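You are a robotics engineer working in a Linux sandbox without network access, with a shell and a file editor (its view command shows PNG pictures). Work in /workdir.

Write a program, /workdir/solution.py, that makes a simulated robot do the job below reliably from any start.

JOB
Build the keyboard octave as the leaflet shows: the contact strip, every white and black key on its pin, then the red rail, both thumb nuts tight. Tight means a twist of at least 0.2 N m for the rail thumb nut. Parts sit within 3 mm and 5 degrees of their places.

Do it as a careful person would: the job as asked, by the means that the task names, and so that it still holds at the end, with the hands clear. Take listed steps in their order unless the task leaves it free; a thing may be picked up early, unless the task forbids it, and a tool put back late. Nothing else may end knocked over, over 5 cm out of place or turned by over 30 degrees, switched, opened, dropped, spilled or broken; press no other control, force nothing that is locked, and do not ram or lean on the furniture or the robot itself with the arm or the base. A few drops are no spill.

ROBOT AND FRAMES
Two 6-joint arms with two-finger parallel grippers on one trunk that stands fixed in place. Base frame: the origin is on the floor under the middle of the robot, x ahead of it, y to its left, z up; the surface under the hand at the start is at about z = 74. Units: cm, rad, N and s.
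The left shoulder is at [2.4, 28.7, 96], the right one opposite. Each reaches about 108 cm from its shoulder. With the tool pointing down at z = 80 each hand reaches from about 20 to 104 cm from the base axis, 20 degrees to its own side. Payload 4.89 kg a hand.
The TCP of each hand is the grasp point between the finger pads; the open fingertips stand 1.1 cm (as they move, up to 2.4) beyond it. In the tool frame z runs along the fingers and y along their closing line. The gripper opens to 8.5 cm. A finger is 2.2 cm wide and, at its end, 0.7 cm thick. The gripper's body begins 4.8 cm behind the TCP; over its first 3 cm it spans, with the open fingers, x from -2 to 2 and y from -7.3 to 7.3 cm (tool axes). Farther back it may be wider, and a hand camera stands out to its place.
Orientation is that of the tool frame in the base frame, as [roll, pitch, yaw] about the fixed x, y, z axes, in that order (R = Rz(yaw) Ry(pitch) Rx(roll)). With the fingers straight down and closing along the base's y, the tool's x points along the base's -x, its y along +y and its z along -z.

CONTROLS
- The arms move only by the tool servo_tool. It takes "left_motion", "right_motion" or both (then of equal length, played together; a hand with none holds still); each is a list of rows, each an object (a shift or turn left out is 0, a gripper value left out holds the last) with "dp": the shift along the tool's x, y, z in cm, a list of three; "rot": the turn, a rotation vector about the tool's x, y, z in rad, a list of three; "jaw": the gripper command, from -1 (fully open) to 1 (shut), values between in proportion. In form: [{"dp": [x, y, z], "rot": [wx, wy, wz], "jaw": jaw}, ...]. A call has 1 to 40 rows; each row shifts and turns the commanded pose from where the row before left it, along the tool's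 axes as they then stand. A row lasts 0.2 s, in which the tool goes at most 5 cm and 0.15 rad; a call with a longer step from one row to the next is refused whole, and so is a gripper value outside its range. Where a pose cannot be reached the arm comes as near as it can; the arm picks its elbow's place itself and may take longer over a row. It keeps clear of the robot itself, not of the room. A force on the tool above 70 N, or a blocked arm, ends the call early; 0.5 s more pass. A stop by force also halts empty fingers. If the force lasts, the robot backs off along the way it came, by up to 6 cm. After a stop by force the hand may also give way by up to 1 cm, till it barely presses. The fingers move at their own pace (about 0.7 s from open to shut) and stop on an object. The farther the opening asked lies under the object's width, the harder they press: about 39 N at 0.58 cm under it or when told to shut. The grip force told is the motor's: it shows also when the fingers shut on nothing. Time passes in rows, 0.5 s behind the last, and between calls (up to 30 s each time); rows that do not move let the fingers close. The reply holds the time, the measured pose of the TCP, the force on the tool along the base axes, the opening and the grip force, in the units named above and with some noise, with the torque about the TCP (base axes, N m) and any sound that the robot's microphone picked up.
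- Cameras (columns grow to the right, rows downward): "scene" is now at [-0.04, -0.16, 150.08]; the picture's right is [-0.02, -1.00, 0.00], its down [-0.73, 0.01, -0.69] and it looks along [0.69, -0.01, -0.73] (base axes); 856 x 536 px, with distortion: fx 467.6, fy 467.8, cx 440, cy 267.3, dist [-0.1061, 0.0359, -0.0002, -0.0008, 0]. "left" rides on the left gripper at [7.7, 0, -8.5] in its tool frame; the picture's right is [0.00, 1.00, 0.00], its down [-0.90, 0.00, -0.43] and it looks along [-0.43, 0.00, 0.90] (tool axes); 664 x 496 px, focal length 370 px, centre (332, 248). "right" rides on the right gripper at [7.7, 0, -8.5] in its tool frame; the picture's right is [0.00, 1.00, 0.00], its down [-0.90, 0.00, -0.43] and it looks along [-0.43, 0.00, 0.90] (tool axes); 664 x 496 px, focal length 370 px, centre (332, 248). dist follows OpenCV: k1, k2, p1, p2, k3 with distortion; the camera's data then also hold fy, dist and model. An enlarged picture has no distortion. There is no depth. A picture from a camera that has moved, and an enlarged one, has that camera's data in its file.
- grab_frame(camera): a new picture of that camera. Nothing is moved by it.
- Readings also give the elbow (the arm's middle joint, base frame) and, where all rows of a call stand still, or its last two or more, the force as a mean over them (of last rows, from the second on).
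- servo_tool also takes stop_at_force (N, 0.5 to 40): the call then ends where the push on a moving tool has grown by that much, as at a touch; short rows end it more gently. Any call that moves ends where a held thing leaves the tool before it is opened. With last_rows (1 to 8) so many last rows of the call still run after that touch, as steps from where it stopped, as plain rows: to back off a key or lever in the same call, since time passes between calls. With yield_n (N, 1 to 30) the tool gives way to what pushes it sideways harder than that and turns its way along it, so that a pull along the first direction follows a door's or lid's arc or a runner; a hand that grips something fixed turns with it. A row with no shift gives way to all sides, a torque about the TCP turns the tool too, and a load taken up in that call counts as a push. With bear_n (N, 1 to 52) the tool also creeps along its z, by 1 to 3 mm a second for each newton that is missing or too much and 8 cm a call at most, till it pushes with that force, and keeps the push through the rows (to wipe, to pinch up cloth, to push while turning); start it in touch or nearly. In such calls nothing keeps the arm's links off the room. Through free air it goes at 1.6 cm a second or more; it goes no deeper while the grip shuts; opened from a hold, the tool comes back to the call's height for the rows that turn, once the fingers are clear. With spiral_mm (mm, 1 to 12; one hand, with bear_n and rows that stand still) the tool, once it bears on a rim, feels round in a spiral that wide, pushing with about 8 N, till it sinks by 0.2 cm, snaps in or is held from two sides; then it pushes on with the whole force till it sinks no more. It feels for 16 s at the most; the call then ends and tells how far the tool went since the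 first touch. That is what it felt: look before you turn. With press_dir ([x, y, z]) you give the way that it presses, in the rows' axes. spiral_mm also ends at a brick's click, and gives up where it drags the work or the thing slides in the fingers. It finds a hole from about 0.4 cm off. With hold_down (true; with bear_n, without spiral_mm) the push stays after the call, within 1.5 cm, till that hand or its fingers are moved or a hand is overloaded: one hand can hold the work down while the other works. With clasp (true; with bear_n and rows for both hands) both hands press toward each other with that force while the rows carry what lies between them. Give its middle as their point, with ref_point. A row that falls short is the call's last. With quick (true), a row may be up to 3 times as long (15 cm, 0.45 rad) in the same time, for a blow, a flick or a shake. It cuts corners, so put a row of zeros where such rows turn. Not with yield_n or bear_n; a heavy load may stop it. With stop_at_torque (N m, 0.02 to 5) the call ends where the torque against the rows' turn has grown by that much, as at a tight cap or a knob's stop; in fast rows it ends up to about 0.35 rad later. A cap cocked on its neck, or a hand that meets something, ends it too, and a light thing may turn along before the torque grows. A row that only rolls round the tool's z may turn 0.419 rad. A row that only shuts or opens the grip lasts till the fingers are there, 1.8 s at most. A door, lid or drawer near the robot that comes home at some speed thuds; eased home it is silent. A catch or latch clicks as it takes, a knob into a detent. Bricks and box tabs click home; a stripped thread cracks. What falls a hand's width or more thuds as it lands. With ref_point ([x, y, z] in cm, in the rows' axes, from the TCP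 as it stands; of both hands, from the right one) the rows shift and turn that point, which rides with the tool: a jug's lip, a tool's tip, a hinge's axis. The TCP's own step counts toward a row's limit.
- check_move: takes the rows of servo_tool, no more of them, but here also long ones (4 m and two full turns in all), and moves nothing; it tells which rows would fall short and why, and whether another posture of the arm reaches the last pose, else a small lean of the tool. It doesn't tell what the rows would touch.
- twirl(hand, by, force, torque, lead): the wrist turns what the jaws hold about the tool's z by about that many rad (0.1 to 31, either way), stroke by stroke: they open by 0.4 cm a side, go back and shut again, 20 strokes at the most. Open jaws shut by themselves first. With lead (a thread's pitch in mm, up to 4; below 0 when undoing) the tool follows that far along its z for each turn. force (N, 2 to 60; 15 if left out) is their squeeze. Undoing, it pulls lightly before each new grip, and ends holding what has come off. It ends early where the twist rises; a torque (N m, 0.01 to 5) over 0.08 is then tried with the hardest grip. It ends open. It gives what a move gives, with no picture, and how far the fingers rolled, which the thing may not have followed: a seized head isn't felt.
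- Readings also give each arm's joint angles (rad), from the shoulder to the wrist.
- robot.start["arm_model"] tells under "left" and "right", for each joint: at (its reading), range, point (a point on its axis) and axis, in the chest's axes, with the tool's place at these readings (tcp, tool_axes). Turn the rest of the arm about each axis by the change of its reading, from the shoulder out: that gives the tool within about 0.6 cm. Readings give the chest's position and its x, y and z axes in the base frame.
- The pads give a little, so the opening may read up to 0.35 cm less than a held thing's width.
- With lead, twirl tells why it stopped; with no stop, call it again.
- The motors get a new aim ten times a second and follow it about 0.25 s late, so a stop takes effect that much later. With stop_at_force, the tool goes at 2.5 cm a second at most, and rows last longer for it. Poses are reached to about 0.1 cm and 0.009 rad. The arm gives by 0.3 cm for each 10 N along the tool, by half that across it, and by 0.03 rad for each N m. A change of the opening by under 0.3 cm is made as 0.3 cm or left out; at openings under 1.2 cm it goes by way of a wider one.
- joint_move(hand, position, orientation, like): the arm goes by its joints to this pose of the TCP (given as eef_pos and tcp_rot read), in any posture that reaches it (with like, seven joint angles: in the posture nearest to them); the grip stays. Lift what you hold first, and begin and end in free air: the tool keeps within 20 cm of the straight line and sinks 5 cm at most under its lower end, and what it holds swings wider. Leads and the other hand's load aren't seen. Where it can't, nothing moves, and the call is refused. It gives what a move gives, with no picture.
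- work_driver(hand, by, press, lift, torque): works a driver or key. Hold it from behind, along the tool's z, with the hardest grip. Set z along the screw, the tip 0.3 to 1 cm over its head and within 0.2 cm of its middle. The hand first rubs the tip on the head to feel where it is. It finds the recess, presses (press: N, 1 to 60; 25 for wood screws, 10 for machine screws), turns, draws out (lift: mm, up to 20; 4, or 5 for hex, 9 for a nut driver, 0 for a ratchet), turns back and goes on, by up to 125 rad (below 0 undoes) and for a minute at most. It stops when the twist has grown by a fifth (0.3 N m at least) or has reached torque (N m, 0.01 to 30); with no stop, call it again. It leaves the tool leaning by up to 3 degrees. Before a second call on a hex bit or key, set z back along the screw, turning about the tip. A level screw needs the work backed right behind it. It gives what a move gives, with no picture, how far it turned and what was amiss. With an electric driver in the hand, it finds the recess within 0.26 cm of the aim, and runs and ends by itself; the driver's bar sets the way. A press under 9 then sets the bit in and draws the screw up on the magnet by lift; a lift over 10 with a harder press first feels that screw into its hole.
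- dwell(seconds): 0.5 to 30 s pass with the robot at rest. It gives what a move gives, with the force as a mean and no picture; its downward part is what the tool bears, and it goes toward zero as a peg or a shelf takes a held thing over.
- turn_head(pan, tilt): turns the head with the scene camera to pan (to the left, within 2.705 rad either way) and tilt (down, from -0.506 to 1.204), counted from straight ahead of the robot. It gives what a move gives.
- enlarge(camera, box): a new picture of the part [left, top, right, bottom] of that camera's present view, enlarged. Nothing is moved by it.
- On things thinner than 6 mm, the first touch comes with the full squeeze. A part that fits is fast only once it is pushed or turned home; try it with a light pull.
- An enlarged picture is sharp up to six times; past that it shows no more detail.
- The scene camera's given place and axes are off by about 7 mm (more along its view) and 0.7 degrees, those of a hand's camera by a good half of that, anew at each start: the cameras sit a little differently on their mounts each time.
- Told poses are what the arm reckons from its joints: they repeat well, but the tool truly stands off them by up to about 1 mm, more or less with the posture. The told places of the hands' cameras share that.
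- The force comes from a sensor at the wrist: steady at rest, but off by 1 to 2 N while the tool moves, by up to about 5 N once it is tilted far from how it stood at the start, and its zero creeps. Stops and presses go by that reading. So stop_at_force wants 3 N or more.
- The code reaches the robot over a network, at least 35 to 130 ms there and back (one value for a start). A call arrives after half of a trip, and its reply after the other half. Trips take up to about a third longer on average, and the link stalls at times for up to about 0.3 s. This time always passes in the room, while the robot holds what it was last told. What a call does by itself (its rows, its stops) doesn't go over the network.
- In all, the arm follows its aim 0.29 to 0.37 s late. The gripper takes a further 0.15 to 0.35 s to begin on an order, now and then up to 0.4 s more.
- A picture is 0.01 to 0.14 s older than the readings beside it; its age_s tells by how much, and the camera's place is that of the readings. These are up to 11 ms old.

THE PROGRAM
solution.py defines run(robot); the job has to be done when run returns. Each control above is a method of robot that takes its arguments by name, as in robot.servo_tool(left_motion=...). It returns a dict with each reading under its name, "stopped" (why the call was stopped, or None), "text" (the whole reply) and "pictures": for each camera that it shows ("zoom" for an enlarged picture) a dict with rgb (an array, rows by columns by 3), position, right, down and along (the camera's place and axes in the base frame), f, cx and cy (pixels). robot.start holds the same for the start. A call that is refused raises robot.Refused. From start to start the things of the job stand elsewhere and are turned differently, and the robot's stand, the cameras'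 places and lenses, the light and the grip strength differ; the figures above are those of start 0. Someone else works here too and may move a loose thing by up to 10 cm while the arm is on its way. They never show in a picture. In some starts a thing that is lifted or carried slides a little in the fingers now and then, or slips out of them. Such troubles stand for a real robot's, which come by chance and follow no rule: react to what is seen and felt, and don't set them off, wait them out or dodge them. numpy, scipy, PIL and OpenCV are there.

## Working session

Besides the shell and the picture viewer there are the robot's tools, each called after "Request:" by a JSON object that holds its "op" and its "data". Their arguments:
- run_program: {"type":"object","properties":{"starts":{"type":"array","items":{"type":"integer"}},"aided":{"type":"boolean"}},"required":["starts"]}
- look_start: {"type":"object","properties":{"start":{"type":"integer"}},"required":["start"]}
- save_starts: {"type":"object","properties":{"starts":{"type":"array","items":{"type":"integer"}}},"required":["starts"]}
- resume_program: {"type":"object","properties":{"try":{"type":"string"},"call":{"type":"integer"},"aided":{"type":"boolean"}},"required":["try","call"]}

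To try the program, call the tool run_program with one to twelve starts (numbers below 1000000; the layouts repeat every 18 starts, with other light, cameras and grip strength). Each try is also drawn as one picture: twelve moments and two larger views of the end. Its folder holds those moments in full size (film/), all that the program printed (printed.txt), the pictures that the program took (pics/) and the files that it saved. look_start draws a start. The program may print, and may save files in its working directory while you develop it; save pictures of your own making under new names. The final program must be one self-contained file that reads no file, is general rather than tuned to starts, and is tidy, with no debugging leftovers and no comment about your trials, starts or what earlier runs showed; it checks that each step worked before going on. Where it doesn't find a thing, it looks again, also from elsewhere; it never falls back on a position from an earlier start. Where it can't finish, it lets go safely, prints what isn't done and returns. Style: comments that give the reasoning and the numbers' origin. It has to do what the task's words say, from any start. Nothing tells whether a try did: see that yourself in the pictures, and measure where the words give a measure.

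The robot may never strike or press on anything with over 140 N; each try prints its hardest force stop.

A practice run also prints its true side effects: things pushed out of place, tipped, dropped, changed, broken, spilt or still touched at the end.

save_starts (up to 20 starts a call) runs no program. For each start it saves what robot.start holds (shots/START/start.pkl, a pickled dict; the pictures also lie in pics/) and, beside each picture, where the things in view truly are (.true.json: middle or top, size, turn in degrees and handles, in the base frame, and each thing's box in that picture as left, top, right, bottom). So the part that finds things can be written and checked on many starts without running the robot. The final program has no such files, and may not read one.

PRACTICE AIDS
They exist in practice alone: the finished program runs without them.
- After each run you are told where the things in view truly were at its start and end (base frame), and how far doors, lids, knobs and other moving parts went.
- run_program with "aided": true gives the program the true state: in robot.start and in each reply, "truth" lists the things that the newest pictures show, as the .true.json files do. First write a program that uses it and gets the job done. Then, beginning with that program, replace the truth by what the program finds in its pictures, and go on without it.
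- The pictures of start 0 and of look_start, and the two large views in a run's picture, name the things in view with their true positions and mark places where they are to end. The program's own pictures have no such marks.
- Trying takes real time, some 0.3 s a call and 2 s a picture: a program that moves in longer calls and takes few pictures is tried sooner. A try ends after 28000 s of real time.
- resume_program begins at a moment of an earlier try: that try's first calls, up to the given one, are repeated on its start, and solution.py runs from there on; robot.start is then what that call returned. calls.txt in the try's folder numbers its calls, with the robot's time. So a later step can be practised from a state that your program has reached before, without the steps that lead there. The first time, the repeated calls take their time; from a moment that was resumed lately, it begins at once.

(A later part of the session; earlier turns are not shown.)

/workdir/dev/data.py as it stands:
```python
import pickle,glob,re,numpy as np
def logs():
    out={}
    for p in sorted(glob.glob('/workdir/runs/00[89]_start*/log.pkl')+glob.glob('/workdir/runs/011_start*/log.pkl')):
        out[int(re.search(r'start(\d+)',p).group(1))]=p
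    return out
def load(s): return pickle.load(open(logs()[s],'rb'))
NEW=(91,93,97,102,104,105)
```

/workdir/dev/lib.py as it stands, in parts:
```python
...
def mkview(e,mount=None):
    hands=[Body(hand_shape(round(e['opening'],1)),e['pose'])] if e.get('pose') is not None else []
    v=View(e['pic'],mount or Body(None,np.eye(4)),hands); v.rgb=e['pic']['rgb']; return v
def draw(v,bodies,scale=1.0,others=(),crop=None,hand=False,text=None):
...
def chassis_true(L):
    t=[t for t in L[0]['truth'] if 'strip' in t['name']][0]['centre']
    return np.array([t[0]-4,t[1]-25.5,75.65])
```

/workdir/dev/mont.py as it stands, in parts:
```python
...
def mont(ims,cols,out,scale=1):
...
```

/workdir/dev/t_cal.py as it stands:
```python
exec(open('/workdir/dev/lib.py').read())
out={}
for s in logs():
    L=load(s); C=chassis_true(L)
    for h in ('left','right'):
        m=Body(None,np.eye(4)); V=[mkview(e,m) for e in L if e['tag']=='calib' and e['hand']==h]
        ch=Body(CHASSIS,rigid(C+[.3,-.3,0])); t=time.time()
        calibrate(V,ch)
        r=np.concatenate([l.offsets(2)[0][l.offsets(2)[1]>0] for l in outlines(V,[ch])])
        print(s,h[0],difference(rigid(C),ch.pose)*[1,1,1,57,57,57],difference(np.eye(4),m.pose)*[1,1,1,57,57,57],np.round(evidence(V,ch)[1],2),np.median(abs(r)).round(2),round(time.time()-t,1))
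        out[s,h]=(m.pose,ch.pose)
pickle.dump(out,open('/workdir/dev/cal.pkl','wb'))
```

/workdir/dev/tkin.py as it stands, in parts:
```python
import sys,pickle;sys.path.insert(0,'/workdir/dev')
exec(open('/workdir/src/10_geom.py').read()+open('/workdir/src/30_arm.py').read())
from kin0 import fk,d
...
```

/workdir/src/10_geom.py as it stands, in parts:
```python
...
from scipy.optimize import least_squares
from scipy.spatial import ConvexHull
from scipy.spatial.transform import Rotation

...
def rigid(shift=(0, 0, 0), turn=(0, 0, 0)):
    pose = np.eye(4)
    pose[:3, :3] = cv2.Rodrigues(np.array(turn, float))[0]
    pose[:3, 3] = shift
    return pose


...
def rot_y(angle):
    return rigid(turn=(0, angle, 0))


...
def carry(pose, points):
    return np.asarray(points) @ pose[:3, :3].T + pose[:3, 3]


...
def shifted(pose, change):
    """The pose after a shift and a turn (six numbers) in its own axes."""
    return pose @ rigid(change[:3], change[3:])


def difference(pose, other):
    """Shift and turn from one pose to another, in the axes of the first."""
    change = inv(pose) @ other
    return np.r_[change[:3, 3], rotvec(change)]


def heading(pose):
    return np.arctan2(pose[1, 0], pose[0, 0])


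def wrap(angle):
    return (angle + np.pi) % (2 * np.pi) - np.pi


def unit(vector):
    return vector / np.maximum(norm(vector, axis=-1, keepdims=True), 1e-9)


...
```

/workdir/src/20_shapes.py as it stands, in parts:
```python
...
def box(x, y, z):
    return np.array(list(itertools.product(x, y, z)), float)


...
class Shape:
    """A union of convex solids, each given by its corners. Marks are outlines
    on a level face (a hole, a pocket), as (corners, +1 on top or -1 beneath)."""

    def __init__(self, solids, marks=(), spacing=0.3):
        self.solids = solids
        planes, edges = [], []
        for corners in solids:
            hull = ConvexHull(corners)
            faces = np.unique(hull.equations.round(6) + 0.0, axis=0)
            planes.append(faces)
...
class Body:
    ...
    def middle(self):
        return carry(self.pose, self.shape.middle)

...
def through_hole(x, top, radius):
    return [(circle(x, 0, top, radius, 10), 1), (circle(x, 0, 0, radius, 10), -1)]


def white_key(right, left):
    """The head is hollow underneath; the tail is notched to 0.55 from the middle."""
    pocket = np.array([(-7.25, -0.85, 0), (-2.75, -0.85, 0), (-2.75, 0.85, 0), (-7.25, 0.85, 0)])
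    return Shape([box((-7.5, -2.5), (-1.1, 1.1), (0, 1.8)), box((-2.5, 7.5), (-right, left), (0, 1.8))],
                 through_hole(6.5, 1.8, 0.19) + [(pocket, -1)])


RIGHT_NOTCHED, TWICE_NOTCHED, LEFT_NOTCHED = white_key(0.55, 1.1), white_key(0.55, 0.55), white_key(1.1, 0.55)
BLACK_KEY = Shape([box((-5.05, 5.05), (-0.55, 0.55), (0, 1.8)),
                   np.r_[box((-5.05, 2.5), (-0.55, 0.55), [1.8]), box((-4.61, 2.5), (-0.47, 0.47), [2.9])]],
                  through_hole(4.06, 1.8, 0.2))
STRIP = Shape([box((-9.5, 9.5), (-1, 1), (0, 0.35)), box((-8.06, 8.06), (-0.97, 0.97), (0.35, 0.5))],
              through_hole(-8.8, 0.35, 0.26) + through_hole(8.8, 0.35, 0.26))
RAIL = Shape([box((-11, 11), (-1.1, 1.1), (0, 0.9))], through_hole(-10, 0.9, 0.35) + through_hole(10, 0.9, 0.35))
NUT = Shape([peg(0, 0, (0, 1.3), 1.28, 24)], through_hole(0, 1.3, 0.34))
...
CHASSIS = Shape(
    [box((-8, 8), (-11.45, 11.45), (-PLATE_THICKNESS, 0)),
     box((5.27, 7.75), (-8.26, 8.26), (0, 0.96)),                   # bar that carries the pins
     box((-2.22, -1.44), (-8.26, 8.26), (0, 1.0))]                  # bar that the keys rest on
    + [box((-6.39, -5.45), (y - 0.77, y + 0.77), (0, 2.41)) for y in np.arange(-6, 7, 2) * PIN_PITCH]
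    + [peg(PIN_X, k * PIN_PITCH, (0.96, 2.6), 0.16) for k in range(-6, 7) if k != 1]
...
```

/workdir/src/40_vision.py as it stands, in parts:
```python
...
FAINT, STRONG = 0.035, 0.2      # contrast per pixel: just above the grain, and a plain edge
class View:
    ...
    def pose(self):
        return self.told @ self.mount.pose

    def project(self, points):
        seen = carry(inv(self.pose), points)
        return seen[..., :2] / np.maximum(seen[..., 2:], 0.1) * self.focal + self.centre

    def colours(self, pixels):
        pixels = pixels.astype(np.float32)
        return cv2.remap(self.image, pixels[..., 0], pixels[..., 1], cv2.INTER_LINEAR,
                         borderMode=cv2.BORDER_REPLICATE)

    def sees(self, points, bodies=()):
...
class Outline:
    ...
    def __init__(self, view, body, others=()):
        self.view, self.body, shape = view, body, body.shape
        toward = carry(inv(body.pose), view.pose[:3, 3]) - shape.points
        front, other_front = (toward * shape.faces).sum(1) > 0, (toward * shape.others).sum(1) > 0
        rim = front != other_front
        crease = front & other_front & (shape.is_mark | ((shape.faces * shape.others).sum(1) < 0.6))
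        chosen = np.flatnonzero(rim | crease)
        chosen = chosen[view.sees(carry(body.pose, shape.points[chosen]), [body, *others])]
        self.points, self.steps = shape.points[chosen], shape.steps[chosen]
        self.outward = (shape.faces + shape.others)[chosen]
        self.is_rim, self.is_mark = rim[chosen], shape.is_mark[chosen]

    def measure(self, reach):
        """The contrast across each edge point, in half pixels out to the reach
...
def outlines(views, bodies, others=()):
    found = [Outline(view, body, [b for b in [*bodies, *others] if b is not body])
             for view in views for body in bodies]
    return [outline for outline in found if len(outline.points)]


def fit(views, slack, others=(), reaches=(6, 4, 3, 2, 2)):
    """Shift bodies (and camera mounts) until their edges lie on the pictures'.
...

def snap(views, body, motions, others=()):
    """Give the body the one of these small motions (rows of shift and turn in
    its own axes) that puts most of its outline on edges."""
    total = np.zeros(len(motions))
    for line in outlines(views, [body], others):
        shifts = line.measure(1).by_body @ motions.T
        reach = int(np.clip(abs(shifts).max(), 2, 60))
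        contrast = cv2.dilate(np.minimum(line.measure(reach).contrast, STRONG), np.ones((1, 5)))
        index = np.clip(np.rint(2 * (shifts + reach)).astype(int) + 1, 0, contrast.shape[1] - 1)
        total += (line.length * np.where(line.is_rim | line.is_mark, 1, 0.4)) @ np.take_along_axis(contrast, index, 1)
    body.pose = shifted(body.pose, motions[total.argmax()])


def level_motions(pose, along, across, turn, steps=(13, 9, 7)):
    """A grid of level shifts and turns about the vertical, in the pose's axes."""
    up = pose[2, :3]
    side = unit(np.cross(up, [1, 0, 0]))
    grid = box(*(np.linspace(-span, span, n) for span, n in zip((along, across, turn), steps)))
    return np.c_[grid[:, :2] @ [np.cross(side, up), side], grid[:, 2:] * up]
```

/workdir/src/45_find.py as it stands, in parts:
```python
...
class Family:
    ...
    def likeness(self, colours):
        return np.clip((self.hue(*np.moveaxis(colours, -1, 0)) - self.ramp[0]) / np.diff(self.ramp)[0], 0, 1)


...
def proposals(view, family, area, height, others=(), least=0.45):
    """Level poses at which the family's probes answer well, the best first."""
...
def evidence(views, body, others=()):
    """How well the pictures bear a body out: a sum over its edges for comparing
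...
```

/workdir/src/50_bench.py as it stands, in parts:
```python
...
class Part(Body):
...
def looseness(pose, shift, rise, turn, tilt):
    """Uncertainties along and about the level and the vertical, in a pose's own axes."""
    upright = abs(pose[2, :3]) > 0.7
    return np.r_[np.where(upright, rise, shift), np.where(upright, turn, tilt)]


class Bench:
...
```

View /workdir/pics/m.png

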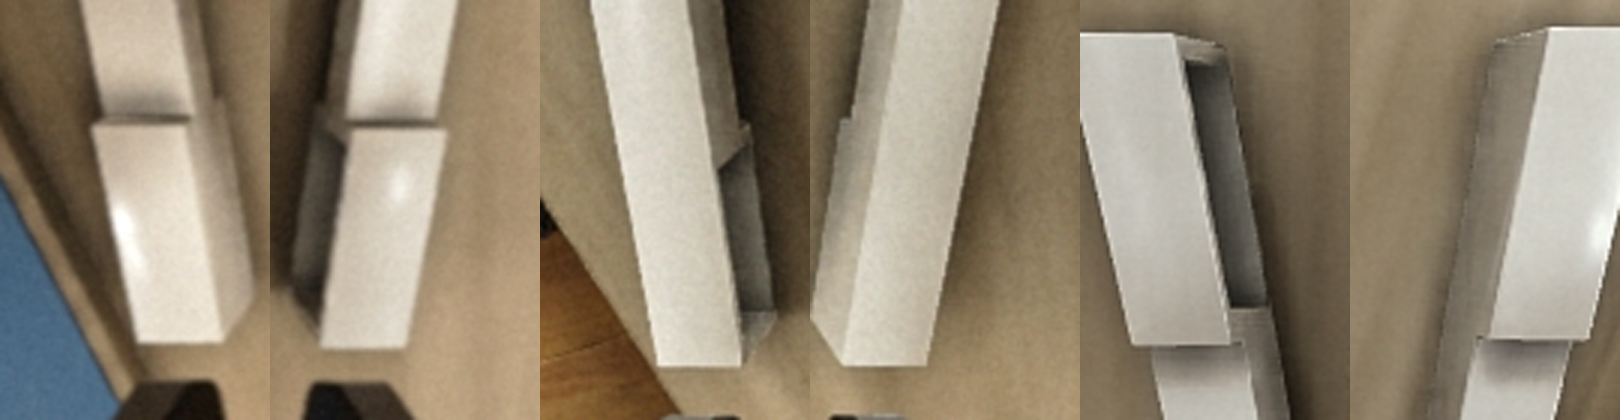

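```bash
cd /workdir; ls runs/011_start91 runs/011_start91/pics | head -30; head -5 runs/011_start91/calls.txt
python - <<'E'
import re
p='/workdir/src/20_shapes.py'; s=open(p).read()
s=s.replace('''    pocket = np.array([(-7.25, -0.85, 0), (-2.75, -0.85, 0), (-2.75, 0.85, 0), (-7.25, 0.85, 0)])
''','').replace("through_hole(6.5, 1.8, 0.19) + [(pocket, -1)])","through_hole(6.5, 1.8, 0.19))")
s=s.replace('''    """The head is hollow underneath; the tail is notched to 0.55 from the middle."""''','''    """A head and a tail, which is notched to 0.55 from the middle."""''')
s=s.replace("on a level face (a hole, a pocket), as","of holes on a level face, as")
open(p,'w').write(s)
p='/workdir/src/10_geom.py'; s=open(p).read()
s=s.replace("from scipy.spatial import ConvexHull\n","from scipy.spatial import ConvexHull, KDTree\n")
open(p,'w').write(s)
p='/workdir/src/40_vision.py'; s=open(p).read()
s=s.replace('''        self.points, self.steps = shape.points[chosen], shape.steps[chosen]
''','''        # Beside a face seen edge-on, a crease cannot be told from the rim and would count twice.
        pixels = view.project(carry(body.pose, shape.points[chosen]))
        chosen = chosen[rim[chosen] | (KDTree(pixels[rim[chosen]]).query(pixels)[0] > 3.5)]
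        self.points, self.steps = shape.points[chosen], shape.steps[chosen]
''')
open(p,'w').write(s)
E
cat > dev/idn.py <<'E'
def pocket_evidence(view, key, others):
    """A white key's head is hollow underneath: that tells its bottom from its top."""
    pocket, tail = (carry(key.pose, box(x, (-0.3, 0.3), [0])) for x in ((-6, -5, -4), (-2, -1, 0)))
    facing = unit(view.pose[:3, 3] - pocket[0]) @ -key.pose[:3, 2]
    if facing < 0.15 or not view.sees(np.r_[pocket, tail], others).all():
        return 0.0
    darker = np.diff(view.colours(view.project(np.array([pocket, tail]))).mean((1, 2)))[0]
    return 100 * np.clip(darker / 0.1 - 1, -1, 1)

def meeting_point(eyes, points):
    """The point nearest to the lines of sight from the eyes through the points."""
    across = [np.eye(3) - np.outer(ray, ray) for ray in unit(np.subtract(points, eyes))]
    return np.linalg.solve(sum(across), sum(a @ eye for a, eye in zip(across, eyes)))

def identify(views, family, shapes, level, others, log=None):
    x,y,z=level[:3,3]
    ends=[]
    for view in views:
        found=proposals(view,family,(x-10,x+10,y-10,y+10),z,least=0.3)
        if not found: return None
        level=min(found,key=lambda p:norm(p[:3,3]-level[:3,3]))@np.eye(4) if not ends else min(found,key=lambda p:norm(p[:3,3]-level[:3,3]))
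        e=carry(level,[(-3,0,0),(3,0,0)])
        if ends and (e[1]-e[0])@(ends[0][1]-ends[0][0])<0: e=e[::-1]
        ends.append(e)
    eyes=[v.pose[:3,3] for v in views]
    back,front=(meeting_point(eyes,p) for p in zip(*ends))
    d=unit(front-back)
    axis=rigid((back+front)/2,(0,0,np.arctan2(d[1],d[0])))@rot_y(-np.arcsin(d[2]))
    G=[]
    for shape in shapes:
        for turn in family.turns:
            part=Part(shape,axis@turn@rigid(-shape.middle),family)
            snap(views,part,level_motions(part.pose,1.5,.5,.05),others)
            fit(views,{part:[1,1,1,.3,.1,.1]},others,reaches=(8,6,4,3,2,2))
            part.merit,part.backed=evidence(views,part,others)
            if family is WHITES: part.merit+=sum(pocket_evidence(v,part,others) for v in views)
            G.append(part)
    G.sort(key=lambda g:-g.merit)
    G[0].axis=axis
    return G
E
cat > dev/t_id.py <<'E'
exec(open('/workdir/dev/lib.py').read())
exec(open('/workdir/dev/idn.py').read())
cal=pickle.load(open('/workdir/dev/cal.pkl','rb'))
FAM={'white':WHITES,'black':BLACKS,'strip':STRIPS,'nut':NUTS,'hinge':RAILS}
NM={RIGHT_NOTCHED:'right',TWICE_NOTCHED:'twice',LEFT_NOTCHED:'left',BLACK_KEY:'loose',STRIP:'contact',NUT:'rail',RAIL:'red'}
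def desc(p):
    return '%s h%.0f r%.0f p%.0f m%.0f'%(NM[p.shape],np.degrees(heading(p.pose)),np.degrees(np.arctan2(p.pose[2,1],p.pose[2,2])),np.degrees(np.arcsin(p.pose[2,0])),p.merit)
ims=[]
for s in eval(sys.argv[1]):
    L=load(s); ch=Body(CHASSIS,cal[s,'right'][1]); B=Bench(ch,Body(MAT,rigid(chassis_true(L)+[-2,0,-.6])))
    I=[i for i,e in enumerate(L) if e['tag'].startswith('pair')]
    for i in I[::2]:
        e=L[i]; views=[mkview(L[j],Body(None,cal[s,e['hand']][0])) for j in (i,i+1)]
        t=min([t for t in e['truth'] if t['name']==e['t']['name']],key=lambda t:norm(np.subtract(t['centre'],e['t']['centre'])))
        fam=[f for k,f in FAM.items() if k in t['name']][0]; c=np.array(t['centre']); t0=time.time()
        G=identify(views,fam,fam.shapes,rigid([*c[:2],76]),[B.board,ch])
        if G is None: print(s,i,'NONE'); continue
        best=G[0]
        def same(a,b): return a.shape is b.shape and (abs(difference(a.pose,b.pose)[3:]).max()<.25 or fam in(NUTS,))
        rival=[g for g in G if not same(g,best)]
        err=best.middle-c; dy=np.degrees(wrap(heading(best.pose)-np.radians(t['yaw']+90)))
        print(s,i,t['name'][:5],'t',t['tilt'],'|',desc(best),'b%.2f'%best.backed,err.round(2),'dy%.0f'%dy,'ax',(best.axis[:3,3]-c).round(1),'|',desc(rival[0]) if rival else '')
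        if t['tilt']>0 or rival[0].merit>.9*best.merit: ims+=[draw(v,[best],1.,[ch,B.board],crop=130,text=f'{s} {i}') for v in views]
print(time.time()-t0)
if ims: mont(ims[:30],6,'/workdir/pics/m.png')
E
python dev/t_cal.py | tail -12; python dev/t_id.py NEW
```

```text
runs/011_start91:
calls.txt
film
film.png
log.pkl
pics
printed.txt
solution.py

runs/011_start91/pics:
000_left.json
000_left.png
000_right.json
000_right.png
000_scene.json
000_scene.png
004_scene.json
004_scene.png
005_zoom.json
005_zoom.png
006_zoom.json
006_zoom.png
007_zoom.json
007_zoom.png
008_zoom.json
008_zoom.png
010_left.json
010_left.png
013_left.json
013_left.png
1 1.5 s servo_tool
2 3.5 s servo_tool
3 4.7 s turn_head
4 4.7 s grab_frame
5 4.8 s enlarge
102 l [ 0.003  0.072  0.044 -0.    -0.005 -0.005] [-0.137  0.046 -0.498 -0.367  0.005  0.128] 0.97 0.36 0.5
102 r [ 0.146 -0.098  0.062 -0.006 -0.001 -0.208] [ 0.355  0.03  -0.111 -0.114 -0.334  0.275] 0.96 0.36 0.7
104 l [-0.018 -0.134  0.07   0.002 -0.007  0.008] [-0.266 -0.085 -0.161 -0.028 -0.067  0.005] 0.97 0.36 0.8
104 r [-0.131 -0.05   0.029 -0.016 -0.001 -0.076] [-0.299 -0.214 -0.364 -0.444  0.204  0.301] 0.94 0.36 0.7
105 l [-0.065 -0.157  0.017  0.002 -0.001 -0.047] [-0.084 -0.261  0.106 -0.412  0.142 -0.207] 0.92 0.43 0.8
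105 r [-0.126  0.042  0.054 -0.009 -0.002  0.034] [ 0.129  0.195 -0.078  0.096 -0.048  0.095] 0.96 0.38 0.5
91 l [-0.007  0.03  -0.002  0.004 -0.003 -0.008] [-0.041  0.425  0.408  0.185 -0.024 -0.447] 0.95 0.41 0.5
91 r [ 0.07   0.036 -0.019 -0.01   0.001  0.029] [-0.03   0.32   0.011 -0.612  0.008 -0.105] 0.9 0.49 0.5
93 l [-0.016  0.012  0.074  0.002 -0.008  0.057] [ 0.247 -0.601  0.397 -0.094  0.238 -0.209] 0.95 0.4 0.5
93 r [ 0.055  0.189  0.096 -0.006 -0.002  0.03 ] [ 0.373 -0.244  0.293  0.071 -0.162  0.123] 0.97 0.35 0.5
97 l [ 0.085  0.087 -0.045  0.003 -0.008  0.057] [ 0.257  0.009 -0.036  0.114  0.209  0.147] 0.96 0.39 0.5
97 r [ 0.115  0.078 -0.109 -0.01   0.001  0.015] [ 0.014  0.158 -0.485  0.107 -0.043  0.191] 0.93 0.41 0.5
91 9 right t 0 | right h1 r-2 p-3 m514 b0.72 [0.01 0.18 0.3 ] dy-2 ax [0.2 0.5 0.5] | left h-175 r-82 p3 m460
91 15 loose t 0 | loose h18 r1 p-9 m137 b0.61 [ 0.11 -0.25 -0.68] dy-4 ax [ 0.2 -0.3 -0.7] | loose h-157 r-95 p3 m127
91 17 twice t 0 | twice h-4 r-1 p-4 m441 b0.69 [0.07 0.2  0.33] dy-2 ax [-0.2  0.1  0.8] | right h-2 r-10 p1 m334
91 19 loose t 0 | loose h19 r2 p-0 m401 b0.79 [ 0.12  0.08 -0.12] dy-0 ax [ 0.4  0.  -0.1] | loose h22 r-179 p7 m114
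91 21 loose t 13 | loose h101 r1 p12 m311 b0.76 [-0.05  0.08 -0.28] dy-0 ax [ 0.1  0.1 -0.2] | loose h102 r176 p12 m236
91 23 loose t 0 | loose h-74 r1 p0 m411 b0.96 [ 0.02  0.02 -0.19] dy0 ax [ 0.  -0.   0.1] | loose h-73 r-180 p-1 m274
91 25 loose t 0 | loose h-135 r5 p-1 m157 b0.57 [ 0.64 -0.21 -1.03] dy-0 ax [ 0.6 -0.2 -0.9] | loose h42 r-168 p-3 m131
91 27 twice t 90 | left h-102 r90 p-3 m899 b0.90 [ 0.13  0.07 -0.13] dy90 ax [-0.1 -0.3  0.3] | twice h-102 r90 p-3 m806
93 9 left  t 7 | left h-30 r2 p4 m512 b0.77 [0.02 0.08 0.25] dy-2 ax [ 0.5 -0.6  0.7] | left h150 r92 p-2 m420
93 11 right t 0 | right h3 r-2 p1 m436 b0.66 [0.02 0.42 0.87] dy0 ax [-0.2  0.4  0.8] | right h-175 r-95 p3 m378
93 17 loose t 0 | loose h-137 r-1 p-8 m280 b0.78 [ 0.28  0.08 -0.46] dy4 ax [ 0.3  0.1 -0.5] | loose h-139 r-179 p-6 m144
93 19 twice t 0 | left h-2 r7 p1 m488 b0.67 [ 0.13 -0.24  0.96] dy-0 ax [-0.4  0.1  0.8] | twice h-2 r-7 p1 m461
93 21 loose t 0 | loose h-131 r173 p-0 m276 b0.79 [ 0.3   0.   -1.06] dy-180 ax [ 0.2 -0.3 -0.9] | loose h50 r3 p3 m266
93 23 loose t 90 | loose h85 r-2 p3 m363 b0.83 [-0.44  0.32 -0.19] dy-9 ax [-0.3  0.4 -0.6] | loose h-98 r-89 p-6 m350
93 25 loose t 0 | loose h-28 r-0 p-0 m663 b0.98 [0.04 0.19 0.07] dy-0 ax [ 0.3  0.2 -0.3] | loose h152 r179 p-0 m271
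93 27 loose t 90 | loose h-122 r-2 p-39 m120 b0.50 [0.73 0.17 1.26] dy147 ax [ 0.4 -0.9  1.3] | loose h58 r-179 p40 m109
97 9 left  t 90 | right h70 r-89 p1 m546 b0.82 [0.04 0.   0.24] dy-90 ax [-0.2 -0.3  0.7] | left h70 r91 p1 m386
97 11 right t 0 | right h3 r1 p0 m658 b0.97 [ 0.03  0.11 -0.14] dy0 ax [-0.2  0.4  0.3] | left h3 r-179 p0 m456
97 17 twice t 0 | right h-175 r-9 p0 m394 b0.61 [ 0.8  -0.3   0.86] dy-0 ax [-0.   0.   0.6] | twice h-176 r5 p1 m384
97 19 twice t 0 | twice h-2 r1 p0 m617 b0.94 [ 0.06  0.05 -0.19] dy0 ax [-0.2  0.1  0.3] | twice h-2 r-179 p0 m420
97 21 loose t 0 | loose h-2 r-172 p-0 m235 b0.66 [ 0.13  0.19 -0.3 ] dy-180 ax [ 0.2 -0.3 -0.5] | loose h178 r-5 p1 m217
97 23 loose t 0 | loose h-168 r0 p0 m539 b0.99 [ 0.13  0.08 -0.2 ] dy0 ax [ 0.4 -0.  -0.6] | loose h10 r-0 p6 m217
97 25 loose t 0 | loose h-165 r1 p0 m461 b0.98 [ 0.1   0.02 -0.23] dy0 ax [ 0.4 -0.  -0.6] | loose h-163 r175 p-4 m187
97 27 loose t 0 | loose h-177 r-3 p-5 m253 b0.73 [ 0.13 -0.07 -0.48] dy3 ax [ 0.2 -0.3 -0.5] | loose h-0 r75 p1 m144
97 29 loose t 0 | loose h-96 r4 p0 m414 b0.91 [ 0.26  0.15 -0.46] dy-0 ax [ 0.3  0.3 -0.6] | loose h-97 r-176 p2 m324
102 9 left  t 90 | left h101 r-92 p2 m444 b0.62 [0.43 0.08 0.58] dy103 ax [ 0.  -0.3  0.9] | right h101 r-90 p4 m385
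102 11 right t 0 | right h1 r-2 p-4 m490 b0.71 [-0.03  0.23  0.44] dy-2 ax [-0.2  0.4  0.8] | twice h3 r10 p-0 m411
102 17 twice t 0 | twice h6 r-7 p1 m428 b0.66 [0.15 0.37 0.93] dy-0 ax [-0.1  0.1  0.8] | right h6 r-9 p1 m408
102 19 twice t 0 | twice h-2 r-0 p0 m969 b0.96 [ 0.07 -0.08  0.02] dy-0 ax [-0.1  0.   0.5] | twice h-2 r180 p0 m769
102 21 loose t 0 | loose h1 r4 p2 m232 b0.62 [ 0.11 -0.33 -0.46] dy0 ax [ 0.1 -0.5 -0.5] | loose h1 r-172 p0 m187
102 23 loose t 0 | loose h-115 r-0 p0 m519 b0.95 [ 0.09 -0.09 -0.09] dy-0 ax [-0.1  0.  -0.1] | loose h-115 r176 p-3 m278
102 25 loose t 0 | loose h179 r0 p-6 m386 b0.72 [ 0.1   0.01 -0.19] dy-3 ax [ 0.1 -0.4 -0.3] | loose h-178 r179 p-10 m214
102 27 loose t 0 | loose h-2 r-174 p-1 m192 b0.55 [ 0.1  -0.2  -0.52] dy-0 ax [ 0.2 -0.2 -0.5] | loose h177 r-168 p-2 m189
102 29 loose t 0 | loose h7 r2 p4 m226 b0.66 [ 0.26 -0.46 -0.67] dy2 ax [ 0.2 -0.3 -0.5] | loose h5 r168 p-1 m210
102 31 left  t 6 | left h42 r-4 p5 m1006 b0.97 [ 0.18 -0.12  0.01] dy-0 ax [-0.1 -0.4  0.6] | right h42 r176 p5 m806
104 9 left  t 8 | right h152 r176 p-7 m725 b0.79 [ 1.81 -1.15  0.31] dy-1 ax [ 0.7 -0.4  0.8] | left h152 r-3 p-7 m623
104 11 right t 0 | right h3 r-2 p1 m462 b0.67 [0.02 0.05 0.5 ] dy0 ax [-0.1  0.2  0.5] | twice h3 r-5 p0 m427
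104 17 twice t 0 | twice h-154 r5 p1 m483 b0.65 [-0.21  0.36  0.96] dy0 ax [0.3 0.1 1. ] | left h-154 r6 p1 m387
104 19 twice t 0 | twice h-2 r0 p-0 m940 b0.95 [-0.16 -0.04  0.02] dy-0 ax [-0.5  0.   0.5] | twice h-2 r-180 p0 m739
104 21 loose t 0 | loose h-112 r2 p0 m291 b0.83 [ 0.46 -0.06 -1.22] dy0 ax [ 0.5 -0.3 -1.2] | loose h-112 r180 p-0 m228
104 23 loose t 9 | loose h156 r3 p9 m560 b0.93 [-0.22  0.01 -0.12] dy-0 ax [-0.6 -0.1  0.1] | loose h-25 r172 p-9 m275
104 25 loose t 0 | loose h-148 r5 p-8 m302 b0.65 [ 0.01 -0.09 -0.09] dy4 ax [ 0.1 -0.1  0.1] | loose h-152 r180 p-11 m183
104 27 loose t 0 | loose h-4 r1 p4 m244 b0.67 [ 0.07  0.35 -0.77] dy-2 ax [ 0.  -0.2 -0.5] | loose h-0 r168 p-3 m189
104 29 loose t 90 | loose h82 r90 p-0 m498 b0.93 [ 0.02  0.06 -0.3 ] dy-166 ax [-0.2 -0.  -0.1] | loose h-98 r-89 p0 m329
105 9 right t 0 | twice h3 r10 p-0 m424 b0.72 [-0.    0.22  0.55] dy0 ax [-0.2  0.1  0.8] | left h3 r90 p-1 m387
105 11 left  t 30 | right h-89 r-90 p6 m218 b0.56 [-0.25 -0.23  0.37] dy-8 ax [-0.  -0.2  0.4] | left h-89 r89 p6 m213
105 17 twice t 7 | twice h-31 r2 p6 m425 b0.67 [0.11 0.27 0.78] dy-0 ax [-0.5  0.1  0.8] | left h-32 r7 p6 m337
105 19 loose t 0 | loose h-87 r0 p-7 m316 b0.77 [ 0.04  0.13 -0.45] dy3 ax [-0.   0.2 -0.5] | loose h-88 r-179 p-6 m256
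105 21 twice t 0 | twice h-2 r-6 p1 m460 b0.65 [-0.01  0.47  0.89] dy0 ax [-0.6  0.1  0.8] | left h-2 r8 p1 m453
105 23 loose t 0 | loose h-161 r2 p17 m154 b0.53 [ 2.09  0.36 -1.31] dy-8 ax [ 2.8  0.5 -1.3] | loose h18 r-2 p-18 m143
105 25 loose t 0 | loose h93 r-1 p-12 m333 b0.79 [-0.13  0.26  0.45] dy1 ax [-0.3 -0.   0.6] | loose h-87 r2 p10 m276
105 27 loose t 90 | loose h-87 r-90 p-3 m464 b0.90 [-0.17 -0.21 -0.07] dy-179 ax [-0.5 -0.2  0.4] | loose h94 r91 p6 m311
105 29 loose t 0 | loose h-173 r92 p0 m205 b0.66 [-0.14  0.08 -0.99] dy-180 ax [-0.3 -0.4 -0.8] | loose h-174 r173 p4 m190
0.3254716396331787
```

View /workdir/pics/m.png

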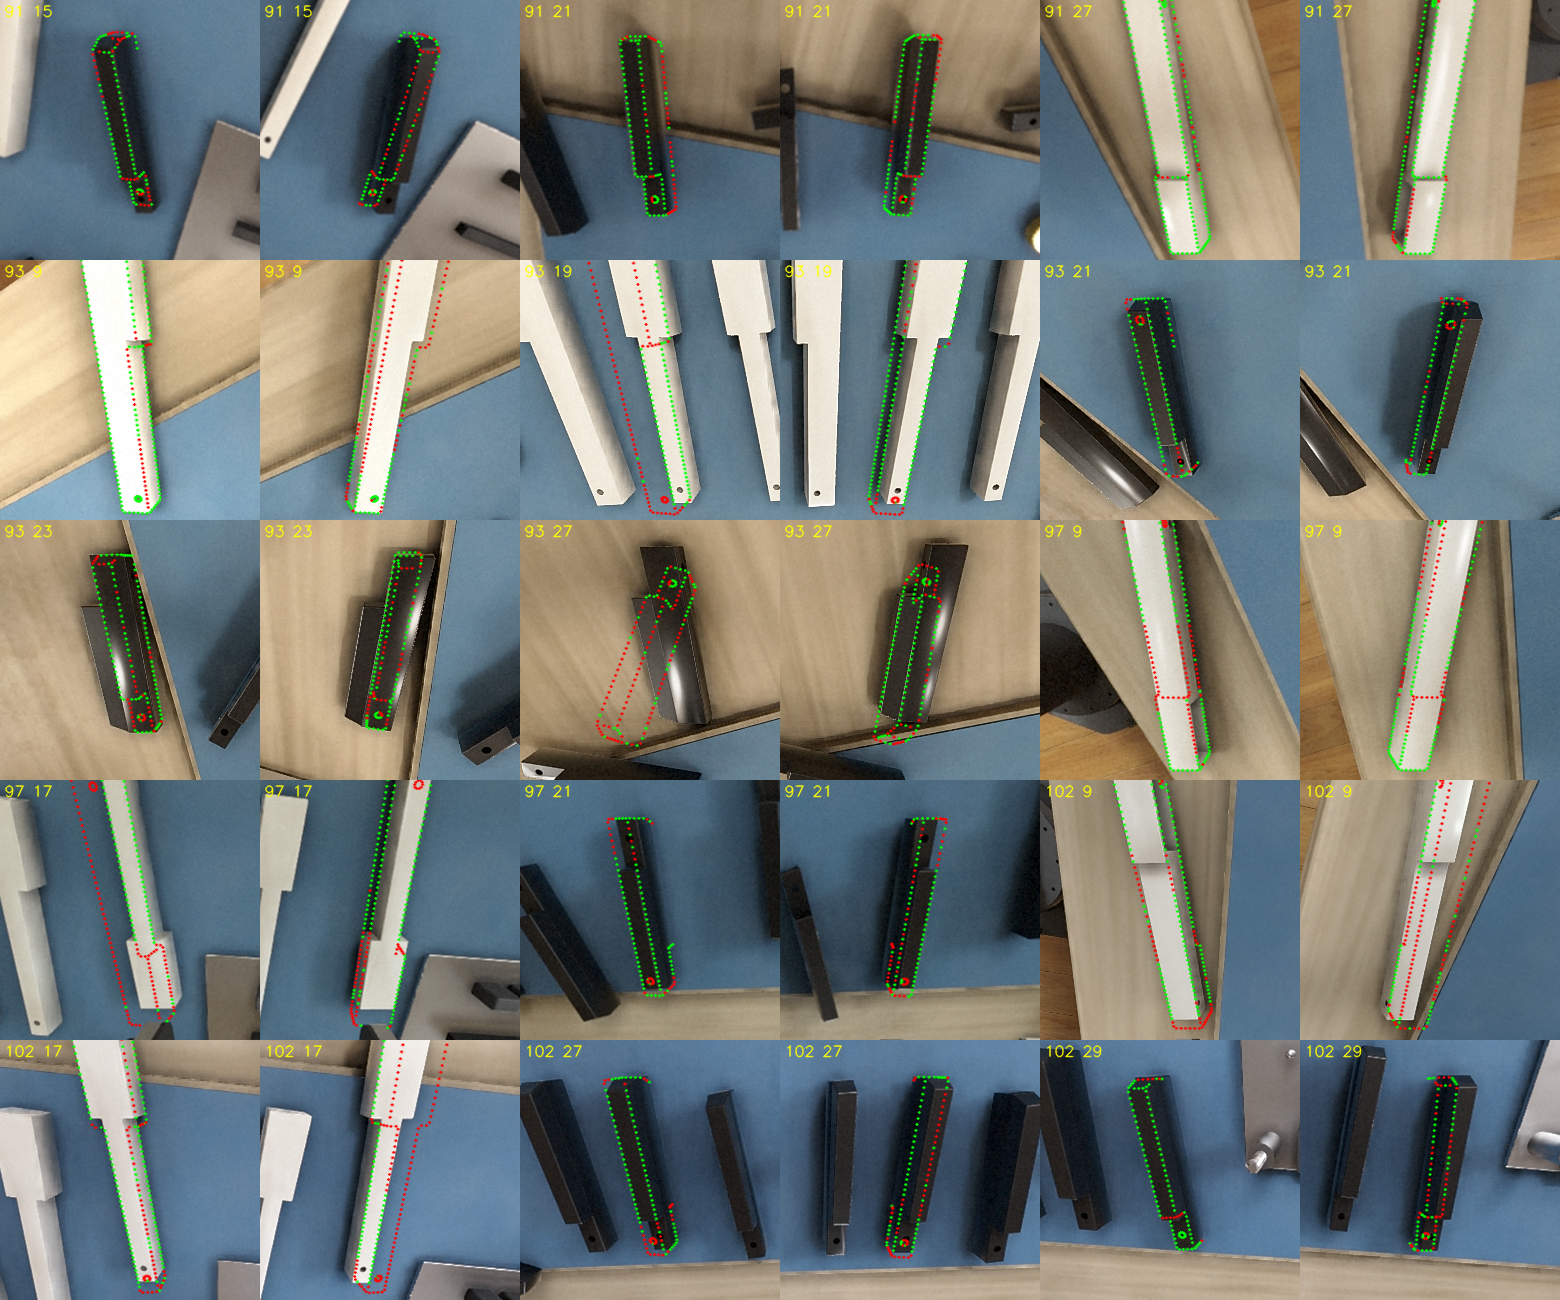

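```bash
cd /workdir; python - <<'E'
s=open('/workdir/dev/idn.py').read()
s=s[:s.index('def identify')]+'''
def triangulated(views, part, others, along=1.5, across=1.2, turn=0.12):
    """Match the part to each view by itself, and put it where the lines of sight meet."""
    ends = []
    for view in views:
        seen = Body(part.shape, part.pose)
        snap([view], seen, level_motions(seen.pose, along, across, turn, (13, 19, 13)), others)
        fit([view], {seen: looseness(seen.pose, 1, 0.3, 0.1, 0.02)}, others, reaches=(3, 2, 2))
        ends.append(carry(seen.pose, part.shape.middle + [(-3, 0, 0), (3, 0, 0)]))
    back, front = (meeting_point([view.pose[:3, 3] for view in views], points) for points in zip(*ends))
    pose = rigid(turn=np.cross(part.pose[:3, 0], unit(front - back))) @ part.pose
    return rigid((back + front) / 2 - carry(pose, part.shape.middle)) @ pose

def identify(views, family, shapes, level, others, log=None):
    x,y,z=level[:3,3]
    L=[]
    for view in views:
        found=proposals(view,family,(x-10,x+10,y-10,y+10),z,least=0.3)
        if not found: return None
        L.append(min(found,key=lambda p:norm(p[:3,3]-level[:3,3])))
    axis=rigid((L[0][:3,3]+L[1][:3,3])/2,(0,0,heading(L[0])+wrap(2*(heading(L[1])-heading(L[0])))/4))
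    G=[]
    for shape in shapes:
        for turn in family.turns:
            part=Part(shape,axis@turn@rigid(-shape.middle),family)
            part.pose=triangulated(views,part,others)
            fit(views,{part:[1,1,1,.3,.1,.1]},others)
            part.merit,part.backed=evidence(views,part,others)
            if family is WHITES: part.merit+=sum(pocket_evidence(v,part,others) for v in views)
            G.append(part)
    G.sort(key=lambda g:-g.merit)
    G[0].axis=axis
    return G
'''
open('/workdir/dev/idn.py','w').write(s)
s=open('/workdir/dev/t_id.py').read()
s=s.replace("        print(s,i,t['name'][:5]","        bad=NM[best.shape]!=t['name'].split()[0] or abs(err).max()>.4 or (t['tilt']<20 and (abs(dy)>2 or best.pose[2,2]<.95)) or rival[0].merit>.88*best.merit or t['tilt']>20 or best.backed<.8\n        if bad: print(s,i,t['name'][:5]").replace("if t['tilt']>0 or rival[0].merit>.9*best.merit:","if bad:")
open('/workdir/dev/t_id.py','w').write(s)
E
python dev/t_id.py NEW
```

```text
91 21 loose t 13 | loose h102 r2 p14 m371 b0.77 [-0.09  0.05 -0.26] dy1 ax [ 0.1  0.2 -0.6] | loose h103 r-179 p14 m207
91 27 twice t 90 | twice h-102 r90 p-3 m1091 b0.96 [ 0.13  0.07 -0.12] dy90 ax [-0.1 -0.4  1. ] | left h-102 r90 p-3 m903
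93 23 loose t 90 | loose h-97 r-93 p0 m504 b0.92 [-0.04 -0.01  0.  ] dy169 ax [-0.8 -0.1  1.4] | loose h-96 r87 p-2 m355
93 27 loose t 90 | loose h67 r-94 p1 m118 b0.56 [ 0.32  0.18 -0.17] dy-24 ax [ 0.5 -0.6  1.4] | loose h-113 r-96 p-2 m107
97 9 left  t 90 | left h70 r-90 p-3 m1025 b0.97 [ 0.   -0.01 -0.18] dy-90 ax [-0.1 -0.2  1. ] | right h70 r90 p-3 m943
97 29 loose t 0 | loose h-96 r4 p0 m412 b0.91 [ 0.26  0.15 -0.46] dy-0 ax [ 0.  -0.1  0.6] | loose h83 r176 p-2 m312
102 9 left  t 90 | left h-79 r89 p-0 m917 b0.89 [-0.02  0.03  0.01] dy-77 ax [ 0.  -0.2  0.9] | right h-79 r-91 p-0 m747
104 25 loose t 0 | loose h-153 r2 p-1 m429 b0.76 [-0.02 -0.02  0.02] dy-1 ax [ 0.  -0.1  0.6] | loose h28 r175 p1 m266
104 29 loose t 90 | loose h91 r-0 p12 m269 b0.64 [-2.17 -0.67  3.11] dy-157 ax [-0.9 -0.6  1.4] | loose h-89 r0 p-15 m207
105 11 left  t 30 | left h-83 r-25 p-4 m404 b0.70 [ 0.08 -0.31 -0.33] dy-2 ax [ 0.  -0.2  0.4] | left h97 r83 p9 m371
105 27 loose t 90 | loose h-88 r-90 p-2 m520 b0.92 [-0.16 -0.13 -0.1 ] dy-180 ax [-0.8 -0.5  1.4] | loose h-88 r87 p-1 m325
105 29 loose t 0 | loose h8 r0 p0 m354 b0.69 [0.22 0.07 0.01] dy1 ax [-0.4 -0.5 -0.5] | loose h-172 r-0 p-0 m268
0.35662317276000977
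```

View /workdir/pics/m.png

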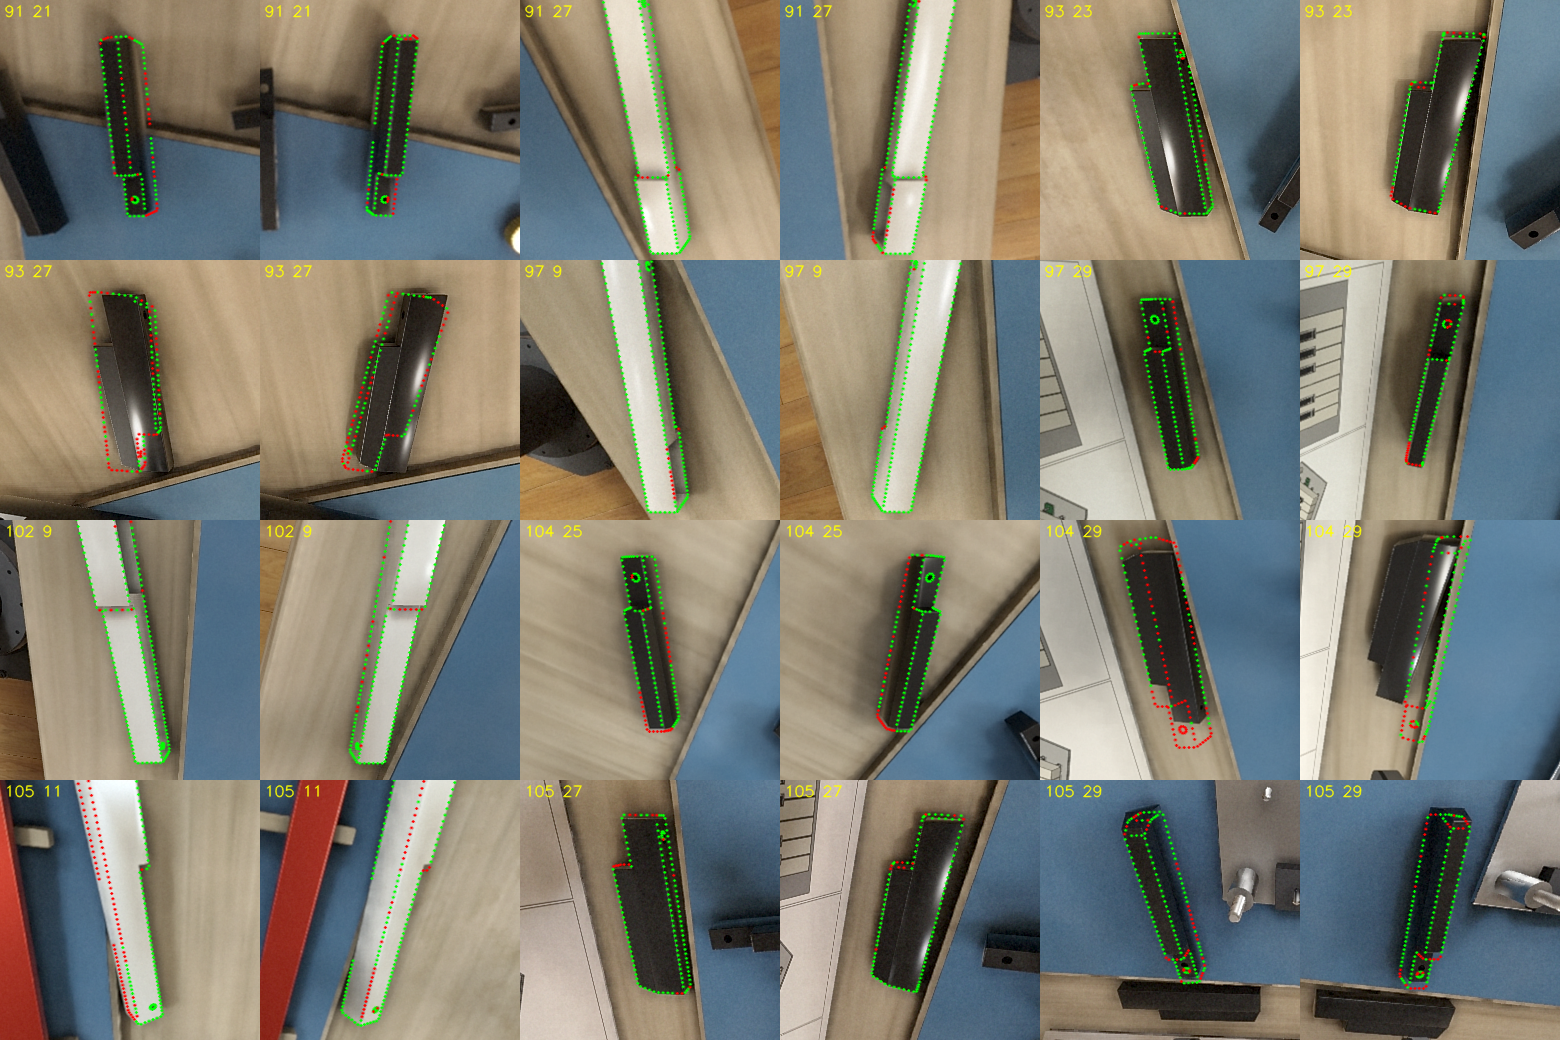

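```bash
cd /workdir; python - <<'E'
p='/workdir/src/40_vision.py'; s=open(p).read()
a=s.index('def snap'); b=s.index('def level_motions')
s=s[:a]+'''def snap(views, body, motions, others=(), likeness=None):
    """Give the body the one of these small motions (rows of shift and turn in its
    own axes) that puts most of its outline on edges and its own colour inside."""
    total = np.zeros(len(motions))
    for line in outlines(views, [body], others):
        shifts = line.measure(1).by_body @ motions.T
        reach = int(np.clip(abs(shifts).max(), 2, 70))
        contrast = np.minimum(line.measure(reach).contrast, STRONG)
        # An edge counts from up to three pixels away, ever less, so that none falls between two motions.
        gain = np.max([cv2.dilate(contrast, np.ones((1, 2 * k + 1))) * (1 - k / 8) for k in range(1, 7)], 0)
        gain *= np.where(line.is_rim | line.is_mark, 1, 0.4)[:, None]
        if likeness:
            gain += 0.005 * line.is_rim[:, None] * np.cumsum(likeness(line.profile[:, 1:-1]) - 0.5, axis=1)
        index = np.clip(np.rint(2 * (shifts + reach)).astype(int) + 1, 0, gain.shape[1] - 1)
        total += line.length @ np.take_along_axis(gain, index, 1)
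    body.pose = shifted(body.pose, motions[total.argmax()])


'''+s[b:]
open(p,'w').write(s)
s=open('/workdir/dev/idn.py').read()
s=s.replace("(13, 19, 13)), others)","(13, 17, 15)), others, part.family.likeness)")
s=s.replace("            part.pose=triangulated(views,part,others)\n","            part.pose=triangulated(views,part,others,2,1.5,.25)\n            part.pose=triangulated(views,part,others,.9,.5,.05)\n")
open('/workdir/dev/idn.py','w').write(s)
E
python dev/t_id.py NEW
```

```text
91 21 loose t 13 | loose h102 r176 p12 m253 b0.69 [-0.01  0.2  -0.44] dy1 ax [ 0.1  0.2 -0.6] | loose h102 r0 p14 m253
91 27 twice t 90 | twice h-102 r90 p-3 m1093 b0.96 [ 0.13  0.07 -0.12] dy90 ax [-0.1 -0.4  1. ] | left h-102 r90 p-3 m899
93 23 loose t 90 | loose h-97 r-92 p1 m601 b0.98 [-0.    0.2  -0.03] dy169 ax [-0.8 -0.1  1.4] | loose h83 r92 p-1 m464
93 27 loose t 90 | loose h-106 r-91 p0 m601 b0.94 [ 0.1   0.2  -0.07] dy163 ax [ 0.5 -0.6  1.4] | loose h72 r90 p-5 m344
97 9 left  t 90 | left h70 r-90 p-3 m1025 b0.97 [ 0.   -0.01 -0.18] dy-90 ax [-0.1 -0.2  1. ] | right h70 r90 p-3 m943
97 29 loose t 0 | loose h-96 r4 p1 m414 b0.90 [ 0.26  0.15 -0.43] dy-0 ax [ 0.  -0.1  0.6] | loose h-97 r-176 p1 m313
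102 9 left  t 90 | left h-79 r89 p-0 m917 b0.89 [-0.02  0.03  0.01] dy-77 ax [ 0.  -0.2  0.9] | right h-79 r-91 p-0 m746
104 25 loose t 0 | loose h-152 r-2 p1 m424 b0.74 [-0.07  0.04  0.02] dy0 ax [ 0.  -0.1  0.6] | loose h30 r176 p4 m206
104 29 loose t 90 | loose h83 r89 p1 m450 b0.93 [-0.01 -0.06 -0.27] dy-165 ax [-0.9 -0.6  1.4] | loose h-98 r86 p1 m260
105 11 left  t 30 | left h-83 r16 p-2 m409 b0.76 [ 0.1  -0.17  0.14] dy-2 ax [ 0.  -0.2  0.4] | right h96 r84 p6 m403
105 27 loose t 90 | loose h-89 r-90 p-0 m599 b0.99 [-0.16  0.   -0.13] dy179 ax [-0.8 -0.5  1.4] | loose h92 r3 p1 m306
0.8982260227203369
```

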